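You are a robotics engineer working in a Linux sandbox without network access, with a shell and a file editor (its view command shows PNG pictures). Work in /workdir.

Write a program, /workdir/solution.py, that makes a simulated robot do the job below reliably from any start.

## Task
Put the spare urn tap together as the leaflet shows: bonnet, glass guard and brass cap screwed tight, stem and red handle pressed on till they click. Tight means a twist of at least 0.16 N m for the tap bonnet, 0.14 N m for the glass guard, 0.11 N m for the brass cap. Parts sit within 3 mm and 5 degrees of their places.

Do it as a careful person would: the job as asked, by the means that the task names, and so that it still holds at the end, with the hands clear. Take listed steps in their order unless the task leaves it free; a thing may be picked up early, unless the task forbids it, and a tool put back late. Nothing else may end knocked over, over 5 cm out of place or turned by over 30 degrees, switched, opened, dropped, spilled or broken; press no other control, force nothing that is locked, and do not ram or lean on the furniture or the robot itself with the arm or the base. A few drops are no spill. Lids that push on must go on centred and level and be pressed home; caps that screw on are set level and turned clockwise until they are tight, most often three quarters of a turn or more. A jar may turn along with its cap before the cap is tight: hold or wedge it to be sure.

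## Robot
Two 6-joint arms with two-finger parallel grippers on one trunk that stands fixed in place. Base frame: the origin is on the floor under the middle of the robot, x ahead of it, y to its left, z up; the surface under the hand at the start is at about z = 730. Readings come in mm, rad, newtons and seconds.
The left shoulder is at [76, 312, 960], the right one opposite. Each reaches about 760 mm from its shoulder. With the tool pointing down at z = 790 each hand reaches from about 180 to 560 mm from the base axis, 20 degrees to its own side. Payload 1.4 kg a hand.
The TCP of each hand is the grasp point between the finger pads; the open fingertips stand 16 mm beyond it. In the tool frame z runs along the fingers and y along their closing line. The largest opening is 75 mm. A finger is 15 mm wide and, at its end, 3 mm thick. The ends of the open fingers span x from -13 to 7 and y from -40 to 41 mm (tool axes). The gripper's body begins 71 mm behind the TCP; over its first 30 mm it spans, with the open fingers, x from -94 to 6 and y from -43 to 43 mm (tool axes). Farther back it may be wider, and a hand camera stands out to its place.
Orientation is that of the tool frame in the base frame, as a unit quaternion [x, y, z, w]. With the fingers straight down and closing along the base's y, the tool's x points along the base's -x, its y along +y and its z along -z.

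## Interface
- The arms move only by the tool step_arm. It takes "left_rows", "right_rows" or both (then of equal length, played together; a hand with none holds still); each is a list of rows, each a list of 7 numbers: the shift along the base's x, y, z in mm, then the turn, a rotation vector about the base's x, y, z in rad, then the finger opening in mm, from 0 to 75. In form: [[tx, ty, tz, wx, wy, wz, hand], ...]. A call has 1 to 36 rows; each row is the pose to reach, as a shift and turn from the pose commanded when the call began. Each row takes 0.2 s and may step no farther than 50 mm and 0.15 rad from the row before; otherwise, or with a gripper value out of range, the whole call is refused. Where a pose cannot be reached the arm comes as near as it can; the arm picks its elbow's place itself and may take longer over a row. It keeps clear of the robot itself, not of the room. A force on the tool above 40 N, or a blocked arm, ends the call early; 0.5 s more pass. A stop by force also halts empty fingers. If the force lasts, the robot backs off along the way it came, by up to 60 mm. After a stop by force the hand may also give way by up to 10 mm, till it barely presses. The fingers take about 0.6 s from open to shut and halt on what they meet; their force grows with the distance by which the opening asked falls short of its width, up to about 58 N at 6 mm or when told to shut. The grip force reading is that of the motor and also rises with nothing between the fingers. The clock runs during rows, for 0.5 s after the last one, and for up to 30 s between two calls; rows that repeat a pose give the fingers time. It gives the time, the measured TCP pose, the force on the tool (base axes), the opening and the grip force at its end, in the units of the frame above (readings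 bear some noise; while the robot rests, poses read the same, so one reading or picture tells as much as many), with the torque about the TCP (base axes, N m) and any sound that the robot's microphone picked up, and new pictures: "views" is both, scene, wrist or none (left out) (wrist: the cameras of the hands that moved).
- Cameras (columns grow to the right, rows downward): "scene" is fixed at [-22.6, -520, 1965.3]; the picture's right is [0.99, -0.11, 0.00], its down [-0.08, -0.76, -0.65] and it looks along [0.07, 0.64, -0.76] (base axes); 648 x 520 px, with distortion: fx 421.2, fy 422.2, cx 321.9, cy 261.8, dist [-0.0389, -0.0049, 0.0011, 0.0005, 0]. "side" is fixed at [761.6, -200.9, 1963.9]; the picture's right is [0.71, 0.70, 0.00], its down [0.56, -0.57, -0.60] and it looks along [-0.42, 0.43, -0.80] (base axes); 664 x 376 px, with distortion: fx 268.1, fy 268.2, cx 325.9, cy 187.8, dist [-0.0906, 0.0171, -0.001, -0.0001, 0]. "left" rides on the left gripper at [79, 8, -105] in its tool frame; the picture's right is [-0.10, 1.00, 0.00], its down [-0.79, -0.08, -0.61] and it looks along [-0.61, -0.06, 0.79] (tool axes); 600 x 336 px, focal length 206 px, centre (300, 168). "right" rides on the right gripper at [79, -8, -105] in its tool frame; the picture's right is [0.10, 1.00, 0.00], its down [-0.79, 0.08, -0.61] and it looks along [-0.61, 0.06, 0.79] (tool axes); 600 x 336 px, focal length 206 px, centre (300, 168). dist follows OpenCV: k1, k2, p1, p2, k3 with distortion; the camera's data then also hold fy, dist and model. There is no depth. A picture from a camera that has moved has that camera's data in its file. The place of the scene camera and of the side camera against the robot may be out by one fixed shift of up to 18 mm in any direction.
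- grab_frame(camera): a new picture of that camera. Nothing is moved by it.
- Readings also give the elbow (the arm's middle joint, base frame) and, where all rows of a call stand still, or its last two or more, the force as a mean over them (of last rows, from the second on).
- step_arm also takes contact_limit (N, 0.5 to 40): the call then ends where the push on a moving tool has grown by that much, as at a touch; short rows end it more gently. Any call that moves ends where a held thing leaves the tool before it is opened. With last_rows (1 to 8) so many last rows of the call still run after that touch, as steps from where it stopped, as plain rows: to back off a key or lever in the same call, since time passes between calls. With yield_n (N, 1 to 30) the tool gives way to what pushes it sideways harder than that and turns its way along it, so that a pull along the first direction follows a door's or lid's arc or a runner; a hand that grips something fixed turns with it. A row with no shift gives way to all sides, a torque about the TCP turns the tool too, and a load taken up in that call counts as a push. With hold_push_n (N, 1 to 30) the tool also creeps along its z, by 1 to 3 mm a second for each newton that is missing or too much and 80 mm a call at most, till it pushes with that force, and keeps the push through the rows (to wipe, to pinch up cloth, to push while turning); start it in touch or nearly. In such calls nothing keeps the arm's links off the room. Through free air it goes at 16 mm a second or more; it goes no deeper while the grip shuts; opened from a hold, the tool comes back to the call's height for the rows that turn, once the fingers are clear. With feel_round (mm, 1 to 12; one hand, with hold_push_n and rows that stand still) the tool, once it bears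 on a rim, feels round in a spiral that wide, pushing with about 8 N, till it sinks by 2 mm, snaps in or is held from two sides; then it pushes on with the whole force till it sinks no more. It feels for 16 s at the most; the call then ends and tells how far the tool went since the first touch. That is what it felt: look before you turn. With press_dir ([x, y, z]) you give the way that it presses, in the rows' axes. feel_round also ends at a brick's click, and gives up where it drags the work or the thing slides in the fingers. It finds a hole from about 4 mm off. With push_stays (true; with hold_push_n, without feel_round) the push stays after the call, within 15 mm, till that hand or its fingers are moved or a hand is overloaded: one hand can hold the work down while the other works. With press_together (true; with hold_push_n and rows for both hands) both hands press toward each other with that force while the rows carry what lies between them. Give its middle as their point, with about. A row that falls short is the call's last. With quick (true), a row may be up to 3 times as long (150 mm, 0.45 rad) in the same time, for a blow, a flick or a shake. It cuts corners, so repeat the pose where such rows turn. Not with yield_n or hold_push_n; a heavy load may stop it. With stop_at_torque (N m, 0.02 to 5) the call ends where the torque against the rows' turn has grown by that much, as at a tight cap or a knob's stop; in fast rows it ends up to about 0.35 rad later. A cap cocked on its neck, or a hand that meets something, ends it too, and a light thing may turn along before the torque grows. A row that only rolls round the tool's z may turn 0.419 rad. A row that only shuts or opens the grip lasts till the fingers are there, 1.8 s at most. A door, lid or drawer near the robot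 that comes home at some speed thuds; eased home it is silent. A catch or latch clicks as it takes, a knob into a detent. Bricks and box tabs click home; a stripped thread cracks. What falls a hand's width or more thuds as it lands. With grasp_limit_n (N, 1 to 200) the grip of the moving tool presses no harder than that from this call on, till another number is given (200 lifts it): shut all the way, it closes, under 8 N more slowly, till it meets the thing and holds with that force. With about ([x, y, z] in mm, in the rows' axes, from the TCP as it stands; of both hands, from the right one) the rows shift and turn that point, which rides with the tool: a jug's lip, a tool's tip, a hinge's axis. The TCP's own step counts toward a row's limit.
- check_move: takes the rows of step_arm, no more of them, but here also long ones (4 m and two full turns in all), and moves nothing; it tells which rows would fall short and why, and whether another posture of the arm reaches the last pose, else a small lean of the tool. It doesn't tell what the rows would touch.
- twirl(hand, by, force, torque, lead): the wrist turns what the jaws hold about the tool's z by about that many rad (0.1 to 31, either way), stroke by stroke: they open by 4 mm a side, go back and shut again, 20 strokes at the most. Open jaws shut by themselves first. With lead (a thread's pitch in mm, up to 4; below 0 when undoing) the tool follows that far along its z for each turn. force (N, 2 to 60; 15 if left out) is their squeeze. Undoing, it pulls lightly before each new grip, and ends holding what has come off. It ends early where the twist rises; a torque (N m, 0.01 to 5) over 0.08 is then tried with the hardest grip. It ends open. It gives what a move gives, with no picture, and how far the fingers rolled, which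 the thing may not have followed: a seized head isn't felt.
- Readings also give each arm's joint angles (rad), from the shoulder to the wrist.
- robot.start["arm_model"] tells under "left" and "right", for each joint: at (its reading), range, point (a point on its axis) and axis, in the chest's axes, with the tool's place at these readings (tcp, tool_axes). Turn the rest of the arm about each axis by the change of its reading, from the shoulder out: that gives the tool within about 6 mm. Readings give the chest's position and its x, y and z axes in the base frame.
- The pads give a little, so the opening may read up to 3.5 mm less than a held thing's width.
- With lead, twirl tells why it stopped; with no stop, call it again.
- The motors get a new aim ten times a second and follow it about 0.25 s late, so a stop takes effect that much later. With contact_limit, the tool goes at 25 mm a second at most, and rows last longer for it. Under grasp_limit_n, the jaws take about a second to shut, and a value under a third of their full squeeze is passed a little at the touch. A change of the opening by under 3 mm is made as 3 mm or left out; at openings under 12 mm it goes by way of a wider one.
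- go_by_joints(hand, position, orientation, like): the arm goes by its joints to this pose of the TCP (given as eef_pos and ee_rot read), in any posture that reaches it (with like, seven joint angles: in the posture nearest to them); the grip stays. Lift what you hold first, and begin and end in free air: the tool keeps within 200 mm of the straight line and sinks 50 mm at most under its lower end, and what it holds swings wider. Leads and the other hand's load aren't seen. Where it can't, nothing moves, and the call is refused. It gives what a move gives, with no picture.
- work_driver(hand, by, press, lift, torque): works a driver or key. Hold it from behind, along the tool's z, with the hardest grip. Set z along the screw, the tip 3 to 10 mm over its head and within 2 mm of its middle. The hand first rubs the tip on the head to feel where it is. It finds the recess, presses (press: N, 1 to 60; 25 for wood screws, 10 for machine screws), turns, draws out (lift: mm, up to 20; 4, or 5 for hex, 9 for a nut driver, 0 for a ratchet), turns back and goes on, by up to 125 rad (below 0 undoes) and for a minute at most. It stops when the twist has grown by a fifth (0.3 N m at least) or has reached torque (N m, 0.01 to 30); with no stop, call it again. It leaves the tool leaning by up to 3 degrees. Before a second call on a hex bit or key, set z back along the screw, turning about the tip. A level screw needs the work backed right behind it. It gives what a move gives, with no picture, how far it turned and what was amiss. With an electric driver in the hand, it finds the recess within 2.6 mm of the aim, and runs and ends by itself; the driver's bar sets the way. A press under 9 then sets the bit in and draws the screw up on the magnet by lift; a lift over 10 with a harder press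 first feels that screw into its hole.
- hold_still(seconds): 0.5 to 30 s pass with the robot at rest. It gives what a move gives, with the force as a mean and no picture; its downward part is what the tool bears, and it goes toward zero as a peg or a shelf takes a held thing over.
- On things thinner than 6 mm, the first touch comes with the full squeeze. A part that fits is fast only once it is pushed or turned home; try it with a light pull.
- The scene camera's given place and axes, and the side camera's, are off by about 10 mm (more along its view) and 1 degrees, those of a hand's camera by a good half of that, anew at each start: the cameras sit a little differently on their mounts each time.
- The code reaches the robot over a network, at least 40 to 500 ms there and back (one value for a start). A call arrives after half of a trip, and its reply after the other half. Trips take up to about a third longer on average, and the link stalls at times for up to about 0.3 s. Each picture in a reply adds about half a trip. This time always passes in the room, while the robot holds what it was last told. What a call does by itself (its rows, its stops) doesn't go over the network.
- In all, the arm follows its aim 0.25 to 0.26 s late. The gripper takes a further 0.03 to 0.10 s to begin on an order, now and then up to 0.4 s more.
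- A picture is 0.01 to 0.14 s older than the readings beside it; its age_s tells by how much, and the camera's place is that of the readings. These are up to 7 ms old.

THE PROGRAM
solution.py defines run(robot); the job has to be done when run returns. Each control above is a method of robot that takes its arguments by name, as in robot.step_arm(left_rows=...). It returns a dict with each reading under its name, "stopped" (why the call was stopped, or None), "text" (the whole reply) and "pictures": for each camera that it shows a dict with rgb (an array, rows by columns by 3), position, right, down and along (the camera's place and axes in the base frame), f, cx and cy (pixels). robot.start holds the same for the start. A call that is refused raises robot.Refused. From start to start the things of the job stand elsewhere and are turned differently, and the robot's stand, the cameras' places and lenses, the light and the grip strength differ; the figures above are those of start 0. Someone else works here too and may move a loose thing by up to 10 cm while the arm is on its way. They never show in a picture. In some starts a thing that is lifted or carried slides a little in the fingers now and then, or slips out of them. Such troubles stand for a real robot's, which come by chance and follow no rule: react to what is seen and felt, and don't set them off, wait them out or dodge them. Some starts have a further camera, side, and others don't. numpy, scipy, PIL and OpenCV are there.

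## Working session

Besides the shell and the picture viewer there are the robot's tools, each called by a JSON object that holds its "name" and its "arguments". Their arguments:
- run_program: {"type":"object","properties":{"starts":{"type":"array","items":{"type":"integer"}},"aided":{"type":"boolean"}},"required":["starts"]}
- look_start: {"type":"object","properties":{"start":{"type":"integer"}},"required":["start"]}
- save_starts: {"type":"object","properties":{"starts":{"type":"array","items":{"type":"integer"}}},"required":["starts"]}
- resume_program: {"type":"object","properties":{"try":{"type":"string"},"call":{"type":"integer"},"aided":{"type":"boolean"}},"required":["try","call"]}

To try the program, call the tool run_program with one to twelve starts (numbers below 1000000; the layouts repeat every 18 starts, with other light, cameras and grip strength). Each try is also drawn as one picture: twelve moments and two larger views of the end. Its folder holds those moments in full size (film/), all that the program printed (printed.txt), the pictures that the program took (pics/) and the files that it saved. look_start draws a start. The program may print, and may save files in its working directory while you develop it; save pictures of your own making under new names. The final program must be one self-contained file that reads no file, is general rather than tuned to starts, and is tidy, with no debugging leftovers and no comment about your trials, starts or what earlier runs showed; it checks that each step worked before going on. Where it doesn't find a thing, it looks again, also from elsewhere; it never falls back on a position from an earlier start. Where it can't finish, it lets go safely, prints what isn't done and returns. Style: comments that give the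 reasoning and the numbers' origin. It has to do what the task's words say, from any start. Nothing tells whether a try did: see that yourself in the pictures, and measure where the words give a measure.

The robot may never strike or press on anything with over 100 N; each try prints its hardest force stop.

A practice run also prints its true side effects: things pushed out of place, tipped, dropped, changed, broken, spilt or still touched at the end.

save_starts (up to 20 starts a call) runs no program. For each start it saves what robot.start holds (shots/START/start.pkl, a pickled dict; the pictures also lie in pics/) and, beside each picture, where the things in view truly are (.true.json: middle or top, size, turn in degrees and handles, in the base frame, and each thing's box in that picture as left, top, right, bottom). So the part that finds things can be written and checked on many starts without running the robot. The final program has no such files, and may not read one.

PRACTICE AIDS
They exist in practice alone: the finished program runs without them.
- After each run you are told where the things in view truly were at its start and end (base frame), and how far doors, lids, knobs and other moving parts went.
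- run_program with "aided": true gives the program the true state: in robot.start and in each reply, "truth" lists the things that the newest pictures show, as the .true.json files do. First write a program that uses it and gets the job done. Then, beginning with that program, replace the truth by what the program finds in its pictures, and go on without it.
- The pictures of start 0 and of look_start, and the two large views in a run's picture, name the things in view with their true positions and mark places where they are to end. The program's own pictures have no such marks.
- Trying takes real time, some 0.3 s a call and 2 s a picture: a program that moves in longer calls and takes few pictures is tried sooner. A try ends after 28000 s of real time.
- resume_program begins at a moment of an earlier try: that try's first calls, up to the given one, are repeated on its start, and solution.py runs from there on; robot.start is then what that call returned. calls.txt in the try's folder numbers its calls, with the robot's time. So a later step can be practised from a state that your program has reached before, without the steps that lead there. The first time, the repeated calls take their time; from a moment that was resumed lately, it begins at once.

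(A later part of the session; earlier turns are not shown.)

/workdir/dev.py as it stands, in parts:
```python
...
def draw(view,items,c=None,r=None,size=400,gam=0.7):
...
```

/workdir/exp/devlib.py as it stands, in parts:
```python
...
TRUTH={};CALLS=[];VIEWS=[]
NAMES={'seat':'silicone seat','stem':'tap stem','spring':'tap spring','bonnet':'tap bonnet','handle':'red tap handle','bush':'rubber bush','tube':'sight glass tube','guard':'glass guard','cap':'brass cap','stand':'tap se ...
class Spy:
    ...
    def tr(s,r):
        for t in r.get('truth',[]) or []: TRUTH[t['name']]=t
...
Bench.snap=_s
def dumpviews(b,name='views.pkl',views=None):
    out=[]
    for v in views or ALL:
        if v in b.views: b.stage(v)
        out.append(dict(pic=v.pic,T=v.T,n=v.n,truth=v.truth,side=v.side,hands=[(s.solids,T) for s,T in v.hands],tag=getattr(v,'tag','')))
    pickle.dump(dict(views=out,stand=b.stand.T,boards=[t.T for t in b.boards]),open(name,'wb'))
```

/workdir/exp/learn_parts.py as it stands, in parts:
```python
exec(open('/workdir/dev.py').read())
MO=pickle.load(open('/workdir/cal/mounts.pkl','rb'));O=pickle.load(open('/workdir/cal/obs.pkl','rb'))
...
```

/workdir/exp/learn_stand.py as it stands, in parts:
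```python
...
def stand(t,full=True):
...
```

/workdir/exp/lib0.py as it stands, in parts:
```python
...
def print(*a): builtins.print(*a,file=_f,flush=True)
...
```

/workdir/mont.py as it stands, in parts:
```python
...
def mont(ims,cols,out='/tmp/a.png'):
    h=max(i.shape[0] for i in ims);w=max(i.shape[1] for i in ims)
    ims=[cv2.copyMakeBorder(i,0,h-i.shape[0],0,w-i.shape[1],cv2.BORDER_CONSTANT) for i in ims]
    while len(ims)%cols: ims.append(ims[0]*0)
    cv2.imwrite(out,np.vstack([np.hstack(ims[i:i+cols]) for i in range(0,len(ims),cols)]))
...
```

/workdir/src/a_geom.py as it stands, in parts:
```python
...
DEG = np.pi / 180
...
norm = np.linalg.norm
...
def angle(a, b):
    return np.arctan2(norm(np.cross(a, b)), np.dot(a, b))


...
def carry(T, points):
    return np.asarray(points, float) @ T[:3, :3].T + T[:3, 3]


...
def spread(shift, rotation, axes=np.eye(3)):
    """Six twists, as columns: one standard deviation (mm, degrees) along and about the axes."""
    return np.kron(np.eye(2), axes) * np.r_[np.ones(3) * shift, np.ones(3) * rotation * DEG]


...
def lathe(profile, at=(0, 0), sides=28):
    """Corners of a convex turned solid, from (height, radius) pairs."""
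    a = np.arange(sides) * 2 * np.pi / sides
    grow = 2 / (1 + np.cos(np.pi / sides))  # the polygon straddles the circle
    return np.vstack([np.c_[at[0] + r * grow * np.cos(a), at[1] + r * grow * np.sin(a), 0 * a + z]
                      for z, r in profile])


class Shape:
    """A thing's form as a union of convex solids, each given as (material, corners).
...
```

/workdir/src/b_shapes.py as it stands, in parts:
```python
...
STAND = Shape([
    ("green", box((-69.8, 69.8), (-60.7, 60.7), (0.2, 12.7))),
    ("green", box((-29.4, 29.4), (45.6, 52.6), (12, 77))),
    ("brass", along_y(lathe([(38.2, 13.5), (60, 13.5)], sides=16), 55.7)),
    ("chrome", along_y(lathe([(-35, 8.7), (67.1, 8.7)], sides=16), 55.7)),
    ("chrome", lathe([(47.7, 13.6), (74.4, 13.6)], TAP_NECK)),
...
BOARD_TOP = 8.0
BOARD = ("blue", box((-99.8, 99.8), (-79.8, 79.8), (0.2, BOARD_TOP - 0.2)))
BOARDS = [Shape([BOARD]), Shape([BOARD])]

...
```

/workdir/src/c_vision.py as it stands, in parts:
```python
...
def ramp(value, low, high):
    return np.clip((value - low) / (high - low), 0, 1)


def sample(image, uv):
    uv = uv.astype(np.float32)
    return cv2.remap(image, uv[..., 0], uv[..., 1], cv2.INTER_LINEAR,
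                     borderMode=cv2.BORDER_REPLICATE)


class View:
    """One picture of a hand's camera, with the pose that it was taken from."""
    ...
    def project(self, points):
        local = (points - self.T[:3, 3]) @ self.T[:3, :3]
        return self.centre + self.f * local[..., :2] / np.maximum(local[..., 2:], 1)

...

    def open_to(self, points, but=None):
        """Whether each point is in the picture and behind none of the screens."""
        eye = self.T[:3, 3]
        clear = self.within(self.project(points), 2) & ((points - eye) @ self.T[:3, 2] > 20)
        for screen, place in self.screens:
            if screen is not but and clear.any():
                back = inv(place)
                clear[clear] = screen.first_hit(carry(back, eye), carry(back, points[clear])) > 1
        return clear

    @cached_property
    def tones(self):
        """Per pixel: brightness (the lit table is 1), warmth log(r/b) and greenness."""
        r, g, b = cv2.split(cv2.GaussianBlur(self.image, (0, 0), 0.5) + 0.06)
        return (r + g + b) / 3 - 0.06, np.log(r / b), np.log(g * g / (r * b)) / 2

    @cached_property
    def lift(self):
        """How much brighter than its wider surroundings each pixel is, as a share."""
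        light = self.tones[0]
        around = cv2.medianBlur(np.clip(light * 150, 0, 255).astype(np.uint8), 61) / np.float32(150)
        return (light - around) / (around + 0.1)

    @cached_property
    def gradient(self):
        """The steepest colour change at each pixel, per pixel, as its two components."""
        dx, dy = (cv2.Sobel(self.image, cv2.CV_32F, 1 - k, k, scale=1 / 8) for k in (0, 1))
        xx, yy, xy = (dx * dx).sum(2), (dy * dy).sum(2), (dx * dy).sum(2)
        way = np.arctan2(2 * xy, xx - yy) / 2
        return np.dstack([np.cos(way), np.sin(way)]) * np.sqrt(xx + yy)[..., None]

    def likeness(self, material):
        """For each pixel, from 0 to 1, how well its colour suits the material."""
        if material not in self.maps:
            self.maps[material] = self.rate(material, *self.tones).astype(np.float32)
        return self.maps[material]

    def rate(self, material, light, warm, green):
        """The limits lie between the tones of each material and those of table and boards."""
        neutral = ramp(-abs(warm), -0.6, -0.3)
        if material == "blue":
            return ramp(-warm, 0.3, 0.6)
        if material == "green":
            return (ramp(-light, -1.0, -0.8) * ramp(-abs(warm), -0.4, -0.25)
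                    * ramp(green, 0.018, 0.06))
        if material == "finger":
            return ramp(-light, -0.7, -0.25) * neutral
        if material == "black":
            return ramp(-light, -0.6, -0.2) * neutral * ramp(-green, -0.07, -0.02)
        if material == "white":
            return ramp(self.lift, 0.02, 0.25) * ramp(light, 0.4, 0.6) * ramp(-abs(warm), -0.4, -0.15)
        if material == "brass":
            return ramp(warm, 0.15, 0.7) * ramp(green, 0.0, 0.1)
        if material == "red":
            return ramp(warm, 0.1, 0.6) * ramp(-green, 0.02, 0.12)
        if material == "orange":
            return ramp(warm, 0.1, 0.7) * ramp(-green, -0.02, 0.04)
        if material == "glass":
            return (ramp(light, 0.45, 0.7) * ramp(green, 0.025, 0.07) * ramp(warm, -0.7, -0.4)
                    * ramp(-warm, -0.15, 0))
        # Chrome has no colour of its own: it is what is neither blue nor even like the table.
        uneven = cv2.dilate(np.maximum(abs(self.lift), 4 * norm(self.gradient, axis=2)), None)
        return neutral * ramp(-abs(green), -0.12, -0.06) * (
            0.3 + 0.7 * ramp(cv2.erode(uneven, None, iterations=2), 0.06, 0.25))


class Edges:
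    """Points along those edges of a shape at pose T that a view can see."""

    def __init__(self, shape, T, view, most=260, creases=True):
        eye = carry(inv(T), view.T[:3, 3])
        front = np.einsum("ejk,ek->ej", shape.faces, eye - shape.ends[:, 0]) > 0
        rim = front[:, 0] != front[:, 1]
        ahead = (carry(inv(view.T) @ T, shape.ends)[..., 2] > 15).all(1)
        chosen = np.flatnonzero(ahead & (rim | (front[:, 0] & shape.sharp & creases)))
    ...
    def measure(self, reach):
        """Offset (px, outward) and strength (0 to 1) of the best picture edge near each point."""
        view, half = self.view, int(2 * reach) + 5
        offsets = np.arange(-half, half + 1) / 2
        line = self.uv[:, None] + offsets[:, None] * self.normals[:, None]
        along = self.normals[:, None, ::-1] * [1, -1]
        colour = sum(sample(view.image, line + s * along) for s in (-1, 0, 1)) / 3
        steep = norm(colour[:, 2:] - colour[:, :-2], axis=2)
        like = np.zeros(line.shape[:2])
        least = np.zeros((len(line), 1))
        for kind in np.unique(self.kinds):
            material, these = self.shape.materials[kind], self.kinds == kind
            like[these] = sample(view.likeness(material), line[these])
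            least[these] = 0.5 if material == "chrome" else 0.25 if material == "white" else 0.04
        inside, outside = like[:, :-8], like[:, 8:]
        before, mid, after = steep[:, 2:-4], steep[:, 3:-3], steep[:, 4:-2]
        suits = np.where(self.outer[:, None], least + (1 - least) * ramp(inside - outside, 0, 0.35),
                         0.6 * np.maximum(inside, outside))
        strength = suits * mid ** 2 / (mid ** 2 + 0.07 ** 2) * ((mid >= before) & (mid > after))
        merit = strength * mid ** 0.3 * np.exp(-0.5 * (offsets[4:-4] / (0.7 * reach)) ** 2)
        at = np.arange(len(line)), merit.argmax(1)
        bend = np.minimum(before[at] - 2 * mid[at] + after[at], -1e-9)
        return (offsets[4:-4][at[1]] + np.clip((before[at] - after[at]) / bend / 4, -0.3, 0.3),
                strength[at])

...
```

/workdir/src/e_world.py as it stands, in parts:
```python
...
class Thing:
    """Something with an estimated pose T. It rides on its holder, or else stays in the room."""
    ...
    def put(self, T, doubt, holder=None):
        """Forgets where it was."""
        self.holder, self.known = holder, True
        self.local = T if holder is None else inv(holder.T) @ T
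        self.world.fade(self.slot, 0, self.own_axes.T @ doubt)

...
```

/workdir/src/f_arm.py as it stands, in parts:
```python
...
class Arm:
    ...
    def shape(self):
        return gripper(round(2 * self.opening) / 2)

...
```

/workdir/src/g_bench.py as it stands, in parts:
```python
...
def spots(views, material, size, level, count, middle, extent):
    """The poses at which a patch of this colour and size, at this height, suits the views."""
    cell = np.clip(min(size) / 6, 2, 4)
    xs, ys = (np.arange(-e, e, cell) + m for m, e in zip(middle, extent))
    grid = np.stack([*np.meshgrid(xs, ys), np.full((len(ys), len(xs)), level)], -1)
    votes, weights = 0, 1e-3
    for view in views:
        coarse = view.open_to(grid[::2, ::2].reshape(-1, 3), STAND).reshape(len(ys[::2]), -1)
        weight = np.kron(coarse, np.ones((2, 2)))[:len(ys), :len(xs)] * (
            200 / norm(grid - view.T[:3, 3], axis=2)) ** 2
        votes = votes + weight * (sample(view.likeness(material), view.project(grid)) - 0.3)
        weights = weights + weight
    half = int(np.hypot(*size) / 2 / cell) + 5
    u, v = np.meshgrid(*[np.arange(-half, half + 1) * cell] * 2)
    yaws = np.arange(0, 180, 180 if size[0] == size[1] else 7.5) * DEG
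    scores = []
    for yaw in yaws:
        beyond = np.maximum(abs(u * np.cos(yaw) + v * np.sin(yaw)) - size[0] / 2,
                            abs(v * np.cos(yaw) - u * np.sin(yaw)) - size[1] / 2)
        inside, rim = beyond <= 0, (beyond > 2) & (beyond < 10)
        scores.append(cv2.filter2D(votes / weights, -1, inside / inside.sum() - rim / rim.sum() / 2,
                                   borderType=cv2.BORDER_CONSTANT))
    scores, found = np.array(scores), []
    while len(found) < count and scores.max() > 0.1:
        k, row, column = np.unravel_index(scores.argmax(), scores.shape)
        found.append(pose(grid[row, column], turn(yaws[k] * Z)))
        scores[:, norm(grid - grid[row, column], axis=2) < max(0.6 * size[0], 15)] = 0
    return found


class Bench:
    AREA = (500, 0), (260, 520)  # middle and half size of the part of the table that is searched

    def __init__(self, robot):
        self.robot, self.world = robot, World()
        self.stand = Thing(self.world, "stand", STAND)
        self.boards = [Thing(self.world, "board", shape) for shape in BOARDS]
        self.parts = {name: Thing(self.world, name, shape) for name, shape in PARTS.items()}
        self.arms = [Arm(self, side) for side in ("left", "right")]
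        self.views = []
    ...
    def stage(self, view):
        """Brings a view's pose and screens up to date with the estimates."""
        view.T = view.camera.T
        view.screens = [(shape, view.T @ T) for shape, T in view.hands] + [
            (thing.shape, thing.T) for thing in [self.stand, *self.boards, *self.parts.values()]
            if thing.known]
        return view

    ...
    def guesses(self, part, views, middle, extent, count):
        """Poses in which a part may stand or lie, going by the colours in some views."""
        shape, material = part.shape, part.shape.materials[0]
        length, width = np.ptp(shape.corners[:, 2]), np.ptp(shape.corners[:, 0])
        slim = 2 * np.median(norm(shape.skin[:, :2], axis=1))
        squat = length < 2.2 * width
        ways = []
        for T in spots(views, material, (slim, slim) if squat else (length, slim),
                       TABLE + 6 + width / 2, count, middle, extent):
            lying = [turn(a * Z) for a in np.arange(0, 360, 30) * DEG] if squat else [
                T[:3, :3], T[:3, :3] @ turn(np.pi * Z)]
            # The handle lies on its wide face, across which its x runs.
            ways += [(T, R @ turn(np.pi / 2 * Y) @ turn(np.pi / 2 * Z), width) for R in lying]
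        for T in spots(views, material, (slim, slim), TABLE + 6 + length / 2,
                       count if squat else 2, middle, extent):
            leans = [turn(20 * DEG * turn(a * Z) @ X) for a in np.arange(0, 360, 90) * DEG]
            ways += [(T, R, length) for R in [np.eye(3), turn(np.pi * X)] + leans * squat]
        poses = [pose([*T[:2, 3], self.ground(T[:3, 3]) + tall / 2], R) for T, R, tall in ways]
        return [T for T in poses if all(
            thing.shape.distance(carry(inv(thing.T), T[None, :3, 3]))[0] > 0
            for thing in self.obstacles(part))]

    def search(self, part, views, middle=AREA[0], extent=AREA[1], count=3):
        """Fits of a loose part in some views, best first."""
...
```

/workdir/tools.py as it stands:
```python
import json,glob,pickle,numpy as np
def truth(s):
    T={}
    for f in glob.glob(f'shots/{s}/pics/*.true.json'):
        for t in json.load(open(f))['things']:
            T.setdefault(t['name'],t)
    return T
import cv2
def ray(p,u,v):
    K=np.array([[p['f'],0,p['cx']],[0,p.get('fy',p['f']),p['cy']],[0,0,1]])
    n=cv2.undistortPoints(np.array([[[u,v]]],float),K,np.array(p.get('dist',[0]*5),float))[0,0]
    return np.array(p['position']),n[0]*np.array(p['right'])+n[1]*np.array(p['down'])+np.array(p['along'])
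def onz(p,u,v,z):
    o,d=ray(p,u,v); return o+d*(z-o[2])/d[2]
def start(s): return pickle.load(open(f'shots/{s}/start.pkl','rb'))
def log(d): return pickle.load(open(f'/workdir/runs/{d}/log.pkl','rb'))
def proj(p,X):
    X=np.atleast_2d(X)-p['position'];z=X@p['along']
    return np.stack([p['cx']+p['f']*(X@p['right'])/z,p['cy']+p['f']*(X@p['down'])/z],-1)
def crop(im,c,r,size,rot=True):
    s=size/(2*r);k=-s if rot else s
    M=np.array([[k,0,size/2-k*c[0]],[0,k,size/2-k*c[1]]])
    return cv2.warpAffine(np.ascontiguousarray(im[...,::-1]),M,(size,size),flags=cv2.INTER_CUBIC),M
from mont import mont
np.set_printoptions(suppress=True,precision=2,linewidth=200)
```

```bash
cd /workdir
export OMP_NUM_THREADS=1; for s in 1 2 3 5 6 8 10 11 13 14 15 16; do grep -E 'Trace|False|^right 6' runs/007_start$s/out.txt | sed 's/.*)\] \[/[/' | cut -c1-130; done
cat > exp/offline.py <<'E'
exec(open('/workdir/dev.py').read())
NAMES={'seat':'silicone seat','stem':'tap stem','spring':'tap spring','bonnet':'tap bonnet','handle':'red tap handle','bush':'rubber bush','tube':'sight glass tube','guard':'glass guard','cap':'brass cap','stand':'tap service stand'}
class Fake:
    def __init__(s,st): s.start=st
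def load(d,name='views.pkl'):
    D=pickle.load(open(f'/workdir/runs/{d}/{name}','rb'));b=Bench(Fake(start(0)))
    b.stand.put(D['stand'],spread(.1,.01))
    for t,T in zip(b.boards,D['boards']): t.put(T,spread(.1,.01))
    vs=[];cache={}
    for e in D['views']:
        v=View(e['pic'],e['T']);v.camera=Thing(b.world,'view',None) if len(vs)<20 else type('C',(),{})()
        if len(vs)<20: v.camera.put(e['T'],spread(.4,.1))
        else: v.camera.T=e['T']
        v.hands=[]
        for so,T in e['hands']:
            k=(len(so),so[0][1].tobytes())
            if k not in cache: cache[k]=Shape(so)
            v.hands.append((cache[k],T))
        v.truth,v.side,v.n,v.tag=e['truth'],e['side'],e['n'],e['tag'];b.stage(v);vs.append(v)
    return b,vs
def offset(b,tr):
    t=tr[NAMES['stand']];return carry(b.stand.T,[0,3,46])-t['centre']
S7=[1,2,3,5,6,8,10,11,13,14,15,16]
E
cat > /tmp/l.py <<'E'
exec(open('/workdir/exp/offline.py').read())
ims=[]
for k in (0,1):
  for s in (1,8,14):
    b,vs=load(f'007_start{s}');B=b.boards[k].T;acc=[]
    xs,ys=np.arange(-110,110,.5),np.arange(-90,90,.5);g=carry(B,np.stack([*np.meshgrid(xs,ys),np.full((len(ys),len(xs)),9.)],-1))
    for v in vs[7*k+1:7*k+5]:
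        im=sample(v.image,v.project(g));ok=v.open_to(g[::4,::4].reshape(-1,3),b.boards[k].shape).reshape(len(ys)//4,-1);ok=np.kron(ok,np.ones((4,4)))>0
        im[~ok]=np.nan;acc.append(im)
    im=np.nan_to_num(np.nanmean(acc,0));im=np.clip(255*(im/1.2)**.8,0,255).astype('uint8')[...,::-1].copy()
    for x in range(-100,101,20): cv2.putText(im,str(x),(int((x+110)*2)-8,12),0,.33,(0,0,255));im[14:20,int((x+110)*2)]=0
    for y in range(-80,81,20): cv2.putText(im,str(y),(0,int((y+90)*2)),0,.33,(0,0,255));im[int((y+90)*2),14:22]=0
    ims.append(im)
mont(ims,3)
E
python3 /tmp/l.py 2>&1 | grep -v -i warn
```

```text
[553.7  46.3 730.5] z[-0. -0.  1.] yaw112.4 ([549.0, 43.0, 776.0], 113.0, 0) [ -1.18 -12.1  -13.94  -1.64   4.46  -1.35]
[514.3 -36.4 730.4] z[ 0. -0.  1.] yaw-179.7 ([511.0, -40.0, 776.0], -180.0, 0) [-1.22 -4.45 -4.42 -0.3   1.38 -1.06]
[516.4 101.3 730.4] z[-0. -0.  1.] yaw23.8 ([511.0, 105.0, 776.0], 24.0, 0) [-0.76 -0.44  1.12 -0.39 -1.27 -1.39]
[518.7 130.4 730.3] z[-0. -0.  1.] yaw130.0 ([514.0, 127.0, 776.0], 130.0, 0) [  0.06  -9.91 -10.72  -1.78   1.63  -0.49]
[533.4 -24.9 730.5] z[-0.  0.  1.] yaw-97.3 ([532.0, -25.0, 776.0], -97.0, 0) [ 2.46 -3.62 -5.49 -2.65 -0.56  1.13]
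[517.5  35.2 730.5] z[ 0. -0.  1.] yaw-2.5 ([516.0, 39.0, 776.0], -2.0, 0) [ 2.35 -7.24 -9.28 -5.02 -1.79  2.34]
[541.2  25.1 730.4] z[-0. -0.  1.] yaw32.3 ([537.0, 27.0, 776.0], 32.0, 0) [ 1.48 -9.37 -8.24 -2.49  1.18  2.09]
[566.8 -45.4 730.4] z[-0. -0.  1.] yaw-32.5 ([566.0, -42.0, 776.0], -32.0, 0) [ 0.12 -4.5  -5.5  -1.23  1.16 -1.16]
[480.3  41.7 730.5] z[-0. -0.  1.] yaw-157.0 ([479.0, 35.0, 776.0], -157.0, 0) [-0.14 -1.64 -2.27 -0.93 -0.5   1.4 ]
[536.7   2.8 730.4] z[-0. -0.  1.] yaw-145.9 ([535.0, -2.0, 776.0], -146.0, 0) [ 1.66  5.5   4.94 -1.74 -5.19  2.16]
[542.  -77.4 730.4] z[ 0. -0.  1.] yaw-124.9 ([541.0, -78.0, 776.0], -125.0, 0) [  3.41  -8.49 -13.49  -3.29   2.42   0.39]
[514.7  50.2 730.5] z[-0. -0.  1.] yaw-119.0 ([514.0, 47.0, 776.0], -119.0, 0) [-3.12  1.78  1.42  0.97 -1.34 -0.47]
```

View /tmp/a.png

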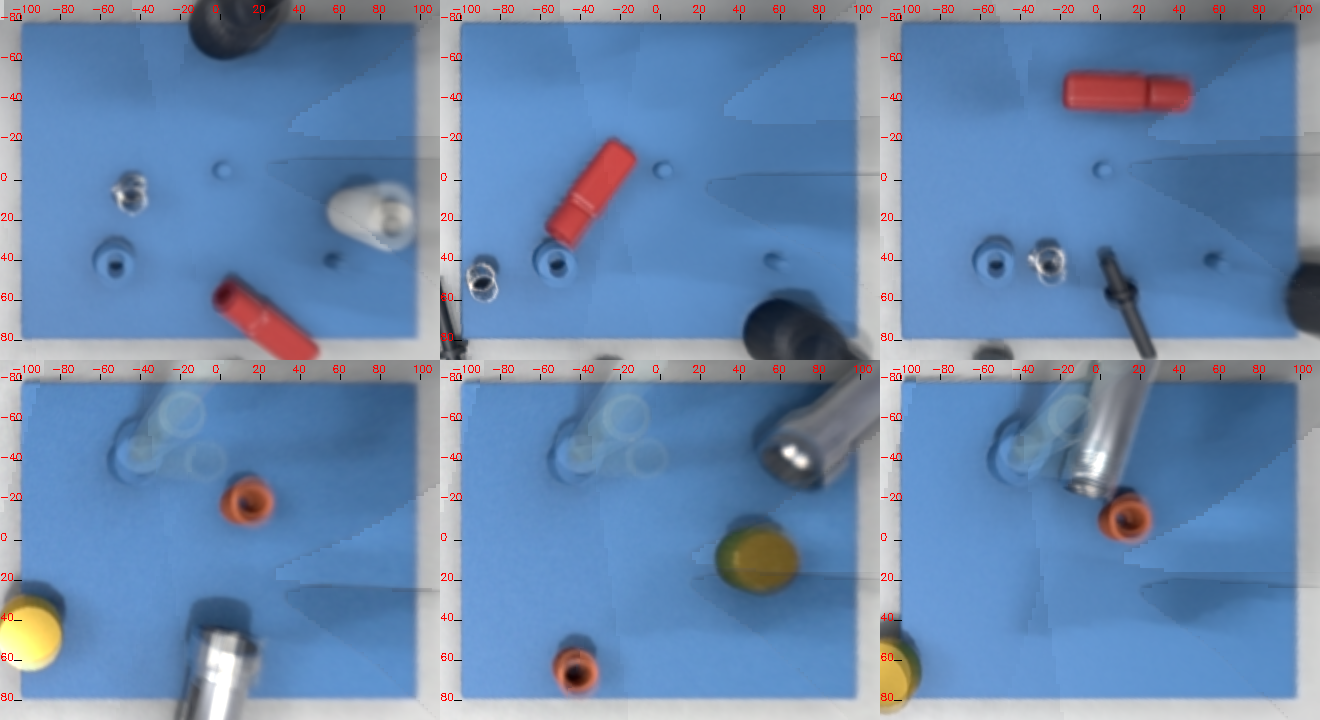

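```bash
cd /workdir; export OMP_NUM_THREADS=1; python3 - <<'E'
s=open('/workdir/src/b_shapes.py').read()
s=s.replace('''BOARDS = [Shape([BOARD]), Shape([BOARD])]''','''TUBE_CUP = np.array([-45, -40, BOARD_TOP])


def peg(x, y, radius, top):
    return "blue", lathe([(BOARD_TOP - 1, radius), (top, radius)], (x, y), sides=12)


BOARDS = [Shape([BOARD, peg(-55, 40, 9, 20), peg(0, -5, 3.7, 14), peg(55, 40, 3.7, 14)]),
          Shape([BOARD, peg(*TUBE_CUP[:2], 10.5, 28)])]''')
open('/workdir/src/b_shapes.py','w').write(s)
E
cat > exp/t_detect.py <<'E'
exec(open('/workdir/exp/offline.py').read())
import time
names=sys.argv[2].split(',') if len(sys.argv)>2 else ['handle','bush','cap','bonnet','seat','stem','guard','tube','spring']
for s in (S7[int(sys.argv[1])::2]):
    b,vs=load(f'007_start{s}');tr=vs[-1].truth;off=offset(b,tr);o=f'{s:2d} ';t0=time.time();ims=[]
    for n in names:
        p=b.parts[n];fits=b.search(p,vs);t=tr[NAMES[n]]
        if not fits: o+=f'| {n} NONE ';continue
        f=fits[0];e=norm(f.T[:3,3]-off-t['centre']);tilt=angle(f.T[:3,2],Z)/DEG
        alt=[g.support for g in fits if angle(g.T[:3,2],f.T[:3,2])>60*DEG or norm(g.T[:3,3]-f.T[:3,3])>8]
        o+=f'| {n} {f.support:.2f}/{max(alt+[0]):.2f} '+(f'E{e:.0f} ' if e>3.5 else '')+(f'T{tilt:.0f}:{t["tilt"]} ' if abs(tilt-t['tilt'])>7 else '')
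        if f.support>0.3: p.put(f.T,spread(2,5))
    print(o,f'{time.time()-t0:.0f}s',flush=True)
E
python3 exp/t_detect.py 0 > /tmp/o0 2>&1 & python3 exp/t_detect.py 1 > /tmp/o1 2>&1; wait; cat /tmp/o0 /tmp/o1
```

```text
Traceback (most recent call last):
  File "/workdir/exp/t_detect.py", line 7, in <module>
    p=b.parts[n];fits=b.search(p,vs);t=tr[NAMES[n]]
                      ~~~~~~~~^^^^^^
  File "/workdir/src/g_bench.py", line 194, in search
    for guess in self.guesses(part, views, middle, extent, count):
                 ~~~~~~~~~~~~^^^^^^^^^^^^^^^^^^^^^^^^^^^^^^^^^^^^
  File "/workdir/src/g_bench.py", line 182, in guesses
    ways += [(T, R, length) for R in [np.eye(3), turn(np.pi * X)] + leans * squat]
                                                                    ~~~~~~^~~~~~~
TypeError: can't multiply sequence by non-int of type 'numpy.bool'
Traceback (most recent call last):
  File "/workdir/exp/t_detect.py", line 7, in <module>
    p=b.parts[n];fits=b.search(p,vs);t=tr[NAMES[n]]
                      ~~~~~~~~^^^^^^
  File "/workdir/src/g_bench.py", line 194, in search
    for guess in self.guesses(part, views, middle, extent, count):
                 ~~~~~~~~~~~~^^^^^^^^^^^^^^^^^^^^^^^^^^^^^^^^^^^^
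  File "/workdir/src/g_bench.py", line 182, in guesses
    ways += [(T, R, length) for R in [np.eye(3), turn(np.pi * X)] + leans * squat]
                                                                    ~~~~~~^~~~~~~
TypeError: can't multiply sequence by non-int of type 'numpy.bool'
```

```bash
cd /workdir; export OMP_NUM_THREADS=1; sed -i 's/squat = length < 2.2 \* width/squat = bool(length < 2.2 * width)/' src/g_bench.py; python3 exp/t_detect.py 0 > /tmp/o0 2>&1 & python3 exp/t_detect.py 1 > /tmp/o1 2>&1; wait; cat /tmp/o0 /tmp/o1
```

```text
 1 | handle 0.76/0.55 | bush 0.87/0.85 E4 | cap 0.81/0.77 E4 | bonnet 0.64/0.33 | seat 0.46/0.45 E226 T104:0 | stem 0.50/0.43 E4 T105:97 | guard 0.48/0.39 E4 | tube 0.18/0.18 E4 T177:0 | spring 0.46/0.44 E107 T104:0  18s
 3 | handle 0.70/0.55 | bush 0.88/0.85 | cap 0.81/0.71 E4 | bonnet 0.74/0.56 | seat 0.41/0.40 E737 T99:0 | stem 0.35/0.31 E881 T89:96 | guard 0.65/0.52 | tube 0.56/0.56 T180:0 | spring 0.59/0.56 E816 T94:0  18s
 6 | handle 0.77/0.70 | bush 0.87/0.85 | cap 0.76/0.71 | bonnet 0.68/0.49 | seat 0.35/0.34 E396 T80:0 | stem 0.70/0.57 | guard 0.36/0.27 E644 T83:92 | tube 0.45/0.45 T180:0 | spring 0.68/0.61 E4 T19:0  16s
10 | handle 0.71/0.48 | bush 0.78/0.76 | cap 0.72/0.66 | bonnet 0.76/0.50 | seat 0.59/0.44 E697 T12:0 | stem 0.66/0.54 | guard 0.38/0.37 E430 | tube 0.39/0.39 | spring 0.58/0.56 T10:0  17s
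13 | handle 0.79/0.62 | bush 0.66/0.64 | cap 0.81/0.70 T13:0 | bonnet 0.80/0.58 | seat 0.48/0.46 E244 T101:0 | stem 0.54/0.50 | guard 0.34/0.28 E215 T2:92 | tube 0.23/0.22 | spring 0.64/0.63  16s
15 | handle 0.69/0.50 | bush 0.68/0.66 E5 | cap 0.75/0.62 E4 T7:0 | bonnet 0.83/0.67 | seat 0.49/0.48 E4 | stem 0.48/0.47 | guard 0.22/0.20 E792 | tube 0.07/0.07 E13 T178:0 | spring 0.67/0.66 E5 T19:0  16s
 2 | handle 0.70/0.62 E4 | bush 0.70/0.69 | cap 0.69/0.68 E4 T161:24 | bonnet 0.51/0.32 | seat 0.46/0.36 E485 T11:90 | stem 0.65/0.38 | guard 0.37/0.30 E10 T90:98 | tube 0.07/0.07 E8 | spring 0.35/0.34 E374 T30:0  20s
 5 | handle 0.66/0.53 | bush 0.83/0.81 E4 | cap 0.77/0.73 | bonnet 0.52/0.44 E7 | seat 0.39/0.38 E181 T91:0 | stem 0.42/0.38 E818 | guard 0.60/0.49 | tube 0.40/0.39 | spring 0.57/0.55 E4 T17:0  19s
 8 | handle 0.83/0.78 | bush 0.90/0.87 | cap 0.72/0.54 E4 T13:0 | bonnet 0.72/0.55 | seat 0.51/0.48 | stem 0.84/0.63 | guard 0.34/0.33 E663 | tube 0.16/0.16 E4 T178:0 | spring 0.47/0.44 E557 T33:0  15s
11 | handle 0.76/0.66 | bush 0.82/0.81 | cap 0.69/0.56 T17:0 | bonnet 0.65/0.36 | seat 0.51/0.39 E393 T11:0 | stem 0.58/0.44 | guard 0.50/0.49 E4 T85:93 | tube 0.17/0.16 E4 T178:0 | spring 0.78/0.74 T13:0  17s
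14 | handle 0.77/0.62 | bush 0.86/0.86 | cap 0.75/0.62 E4 | bonnet 0.59/0.57 E9 | seat 0.36/0.36 E266 | stem 0.70/0.52 | guard 0.29/0.28 E684 | tube 0.14/0.13 E6 T176:0 | spring 0.42/0.41 E54 T93:0  19s
16 | handle 0.76/0.57 | bush 0.89/0.87 | cap 0.84/0.84 E5 | bonnet 0.67/0.43 | seat 0.49/0.47 E191 T99:0 | stem 0.78/0.62 | guard 0.27/0.25 E581 | tube 0.40/0.40 | spring 0.68/0.63 T10:0  16s
```

```bash
cd /workdir; export OMP_NUM_THREADS=1; cat > exp/t_show.py <<'E'
exec(open('/workdir/exp/offline.py').read())
n=sys.argv[1];rows=[]
for s in S7:
    b,vs=load(f'007_start{s}');tr=vs[-1].truth;c=tr[NAMES[n]]['centre']+offset(b,tr);p=b.parts[n]
    near=sorted((v for v in vs if v.open_to(c[None])[0]),key=lambda v:norm(v.T[:3,3]-c))[:2]
    for v in near:
        a=draw(v,[],c,p.shape.radius*1.5+8,170);L=v.likeness(p.shape.materials[0]);d=(c-v.T[:3,3])@v.T[:3,2]
        m=crop(np.dstack([L*255]*3).astype('uint8'),v.project(c),(p.shape.radius*1.5+8)*v.f/d,170)[0]
        cv2.putText(m,str(s),(2,12),0,.45,(0,255,255));rows+=[a,m]
mont(rows,8,f'/tmp/{n}.png')
E
python3 exp/t_show.py seat & python3 exp/t_show.py guard; wait
```

```text
(no output)
```

View /tmp/seat.png

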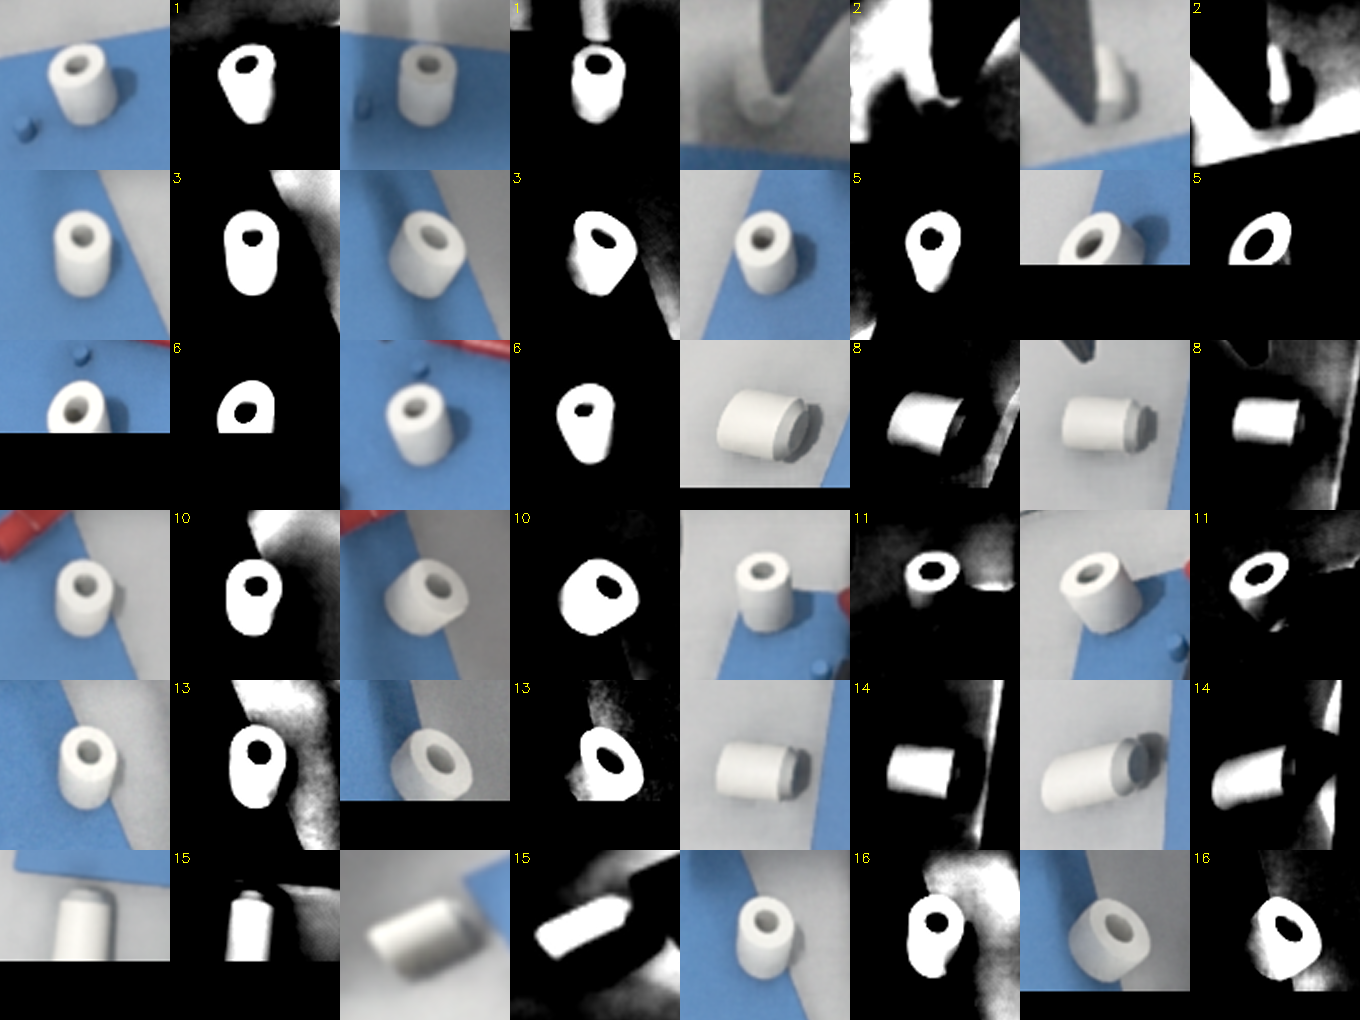

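View /tmp/guard.png

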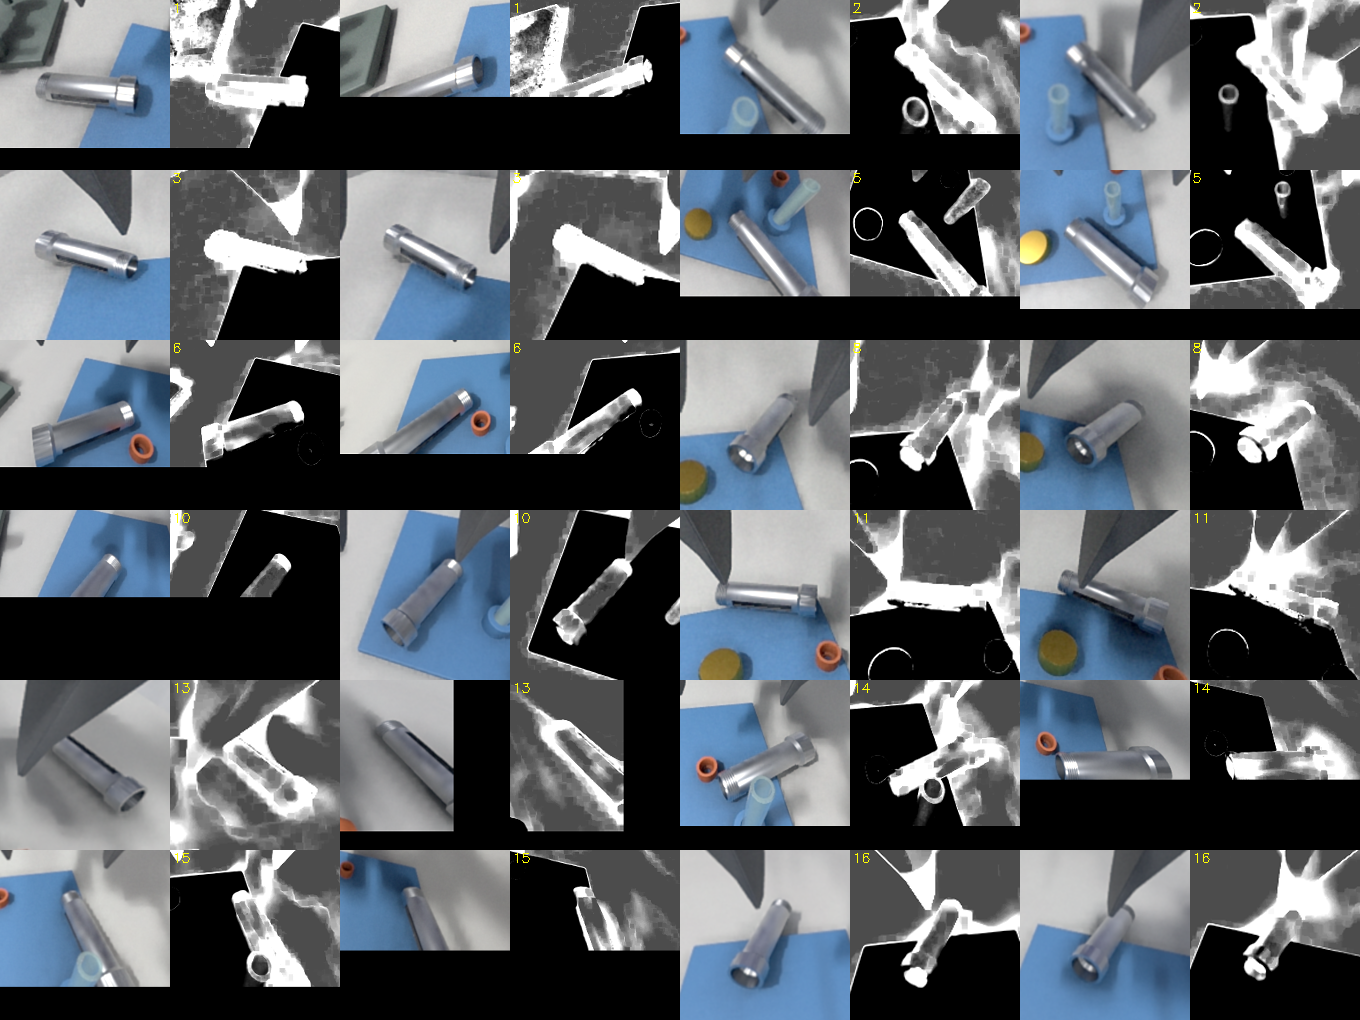

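```bash
cd /workdir; export OMP_NUM_THREADS=1; cat > /tmp/l.py <<'E'
exec(open('/workdir/exp/offline.py').read())
ims=[]
for s,n in ((2,'seat'),(8,'seat'),(13,'guard'),(14,'guard'),(5,'spring'),(16,'guard')):
    b,vs=load(f'007_start{s}');tr=vs[-1].truth;c=tr[NAMES[n]]['centre']+offset(b,tr)
    v=sorted((v for v in vs if v.open_to(c[None])[0]),key=lambda v:norm(v.T[:3,3]-c))[0]
    r,g,bl=cv2.split(cv2.GaussianBlur(v.image,(0,0),1.2)+0.03);w=np.log(r/bl);gr=np.log(g*g/r/bl)/2
    m=np.dstack([128-w*700,128+gr*1000,128+w*700]).clip(0,255).astype('uint8')[::-1,::-1]
    ims+=[cv2.resize(draw(v,[],size=600),(420,235)),cv2.resize(m,(420,235))]
mont(ims,4)
E
python3 /tmp/l.py
```

```text
(no output)
```

View /tmp/a.png

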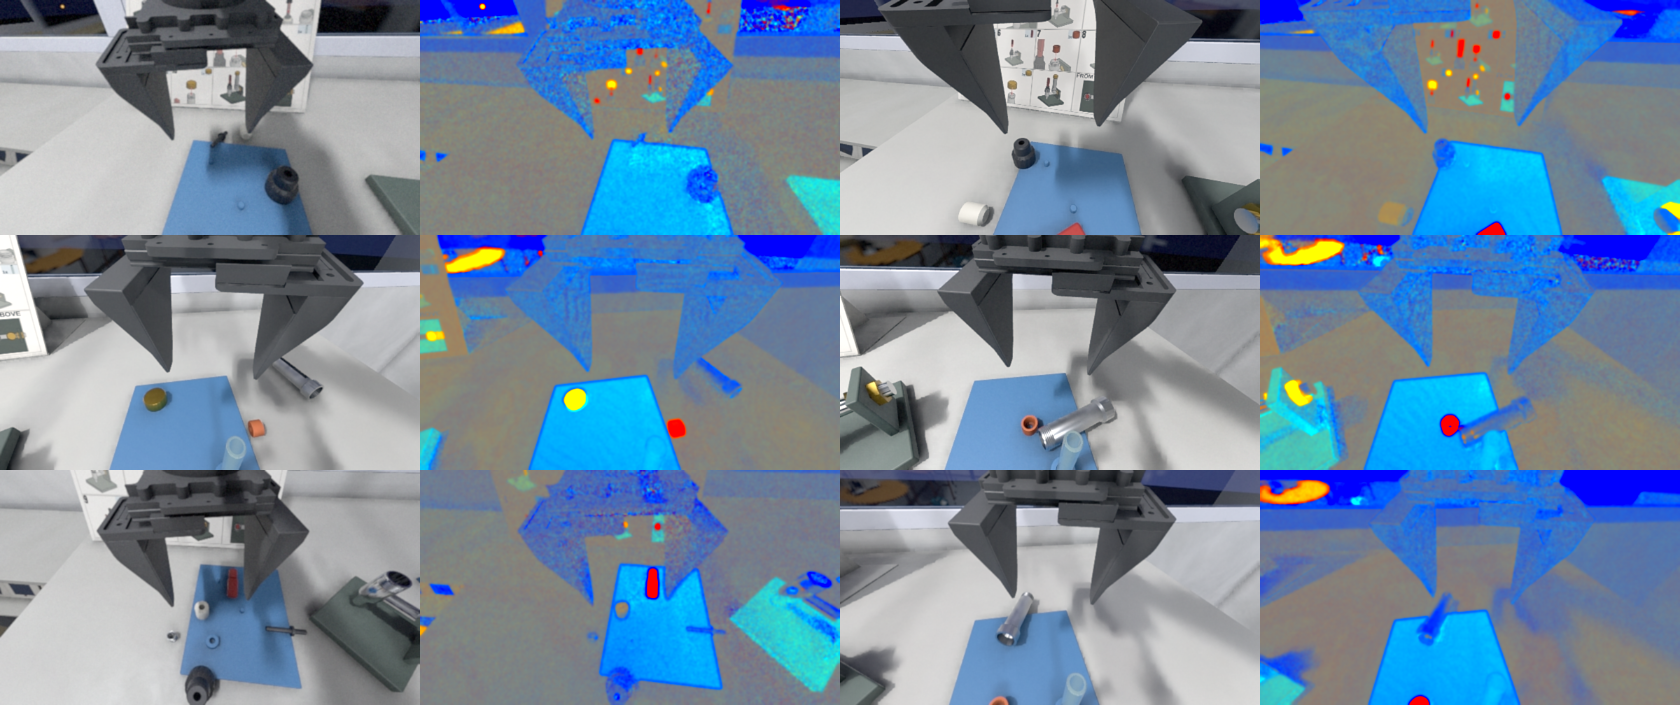

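```bash
cd /workdir; export OMP_NUM_THREADS=1; python3 - <<'E'
s=open('/workdir/src/c_vision.py').read()
a=s.index("    @cached_property\n    def lift(self):");b=s.index("    @cached_property\n    def gradient")
s=s[:a]+'''    @cached_property
    def on_board(self):
        """1 where a board lies behind the pixel."""
        mask = np.zeros(self.image.shape[:2], np.uint8)
        for shape, T in self.screens:
            if shape in BOARDS:
                corners = carry(T, shape.solids[0][1])
                if ((corners - self.T[:3, 3]) @ self.T[:3, 2]).min() > 10:
                    outline = cv2.convexHull((16 * self.project(corners)).astype(np.int32))
                    cv2.fillConvexPoly(mask, outline, 1, shift=4)
        return cv2.erode(mask, None, iterations=2).astype(np.float32)

    @cached_property
    def against_table(self):
        """Per pixel: how much brighter (as a share) and warmer it is than the table around."""
        light, warm, green = self.tones
        table = (light > 0.4) & (abs(warm) < 0.15) & (abs(green) < 0.04) & (self.on_board == 0)
        table = cv2.erode(table.astype(np.float32), None, iterations=2)
        share = cv2.blur(table, (71, 71)) + 0.01
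        level = (cv2.blur(table * light, (71, 71)) + 0.01) / share
        return light / level - 1, cv2.GaussianBlur(warm, (0, 0), 1) - cv2.blur(
            table * warm, (71, 71)) / share

'''+s[b:]
a=s.index('''        if material == "white":''');b=s.index('''        if material == "brass":''')
s=s[:a]+'''        if material == "white":  # a little brighter and creamier than the table
            lift, tint = self.against_table
            return ramp(light, 0.3, 0.5) * ramp(-abs(warm), -0.4, -0.15) * np.maximum(
                self.on_board, ramp(tint + lift / 5, 0.015, 0.06))
'''+s[b:]
a=s.index('''        # Chrome has no colour''');b=s.index('''class Edges''')
s=s[:a]+'''        # Chrome is less blue than a board, and bluer or more streaky than the table.
        streaks = cv2.morphologyEx(norm(self.gradient, axis=2), cv2.MORPH_CLOSE, np.ones((5, 5)))
        streaks = ramp(cv2.erode(streaks, None, iterations=2), 0.015, 0.05)
        return ramp(warm, -0.7, -0.4) * ramp(-warm, -0.4, -0.2) * ramp(-abs(green), -0.1, -0.05) * (
            np.maximum.reduce([self.on_board, streaks, ramp(-self.against_table[1], 0.04, 0.11)]))


'''+s[b:]
s=s.replace('''    def open_to(self, points, but=None):''','''    def open_to(self, points):''').replace("if screen is not but and clear.any():","if clear.any():")
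s=s.replace('''0.5 if material == "chrome" else 0.25 if material == "white" else 0.04''','''0.5 if material in ("chrome", "white", "glass") else 0.04''')
open('/workdir/src/c_vision.py','w').write(s)
s=open('/workdir/src/g_bench.py').read()
s=s.replace('''        coarse = view.open_to(grid[::2, ::2].reshape(-1, 3), STAND).reshape(len(ys[::2]), -1)
''','''        coarse = view.open_to(grid[::2, ::2].reshape(-1, 3)).reshape(len(ys[::2]), -1)
        coarse = cv2.erode(coarse.astype(np.uint8), None)
''').replace("votes, weights = 0, 1e-3","votes, weights = 0, 0.4 if len(views) > 1 else 1e-3").replace("AREA = (500, 0), (260, 520)","AREA = (480, 0), (230, 500)")
s=s.replace("sample(view.likeness(material), view.project(grid)) - 0.3)","sample(view.likeness(material), view.project(grid)) - 0.2)")
open('/workdir/src/g_bench.py','w').write(s)
E
python3 exp/t_detect.py 0 > /tmp/o0 2>&1 & python3 exp/t_detect.py 1 > /tmp/o1 2>&1; wait; cat /tmp/o0 /tmp/o1 | sed 's/.*bonnet/bonnet/'
```

```text
bonnet 0.64/0.33 | seat 0.89/0.88 | stem 0.53/0.50 E396 T87:97 | guard 0.49/0.35 E4 | tube 0.22/0.22 E8 T176:0 | spring 0.68/0.64 T19:0  17s
bonnet 0.80/0.55 | seat 0.82/0.76 | stem 0.59/0.55 | guard 0.62/0.54 | tube 0.48/0.46 E5 | spring 0.50/0.45 E5 T16:0  18s
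bonnet 0.67/0.48 | seat 0.94/0.93 | stem 0.70/0.58 | guard 0.39/0.39 E6 T83:92 | tube 0.58/0.58 T180:0 | spring 0.63/0.56  18s
bonnet 0.76/0.50 | seat 0.94/0.94 E4 T179:0 | stem 0.66/0.42 | guard 0.60/0.48 | tube 0.44/0.43 E4 | spring 0.61/0.58 T10:0  18s
bonnet 0.80/0.59 | seat 0.92/0.91 E7 T178:0 | stem 0.54/0.50 | guard 0.63/0.51 E7 | tube 0.33/0.33 E13 | spring 0.65/0.65  20s
bonnet 0.83/0.66 | seat 0.56/0.51 E4 | stem 0.48/0.47 | guard 0.39/0.33 E6 | tube 0.44/0.43 T179:0 | spring 0.71/0.60 T16:0  16s
bonnet 0.49/0.27 | seat 0.42/0.40 E4 T33:90 | stem 0.65/0.38 | guard 0.37/0.33 E4 | tube 0.17/0.17 E5 T175:0 | spring 0.71/0.70 T173:0  16s
bonnet 0.79/0.44 | seat 0.81/0.81 | stem 0.76/0.61 | guard 0.62/0.49 | tube 0.50/0.50 T180:0 | spring 0.60/0.60 E4 T17:0  18s
bonnet 0.72/0.55 | seat 0.64/0.58 | stem 0.84/0.63 | guard 0.54/0.40 | tube 0.28/0.28 E9 | spring 0.52/0.50 E303 T97:0  19s
bonnet 0.64/0.33 | seat 0.79/0.78 E4 T179:0 | stem 0.58/0.44 | guard 0.56/0.48 | tube 0.61/0.61 | spring 0.76/0.72 T9:0  20s
bonnet 0.84/0.00 | seat 0.59/0.58 E7 T169:90 | stem 0.70/0.52 | guard 0.51/0.37 | tube 0.31/0.30 E7 | spring 0.77/0.74 T19:0  19s
bonnet 0.67/0.41 | seat 0.89/0.88 E7 T179:0 | stem 0.78/0.62 | guard 0.35/0.33 E403 T86:94 | tube 0.53/0.53 | spring 0.66/0.64 T8:0  16s
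```

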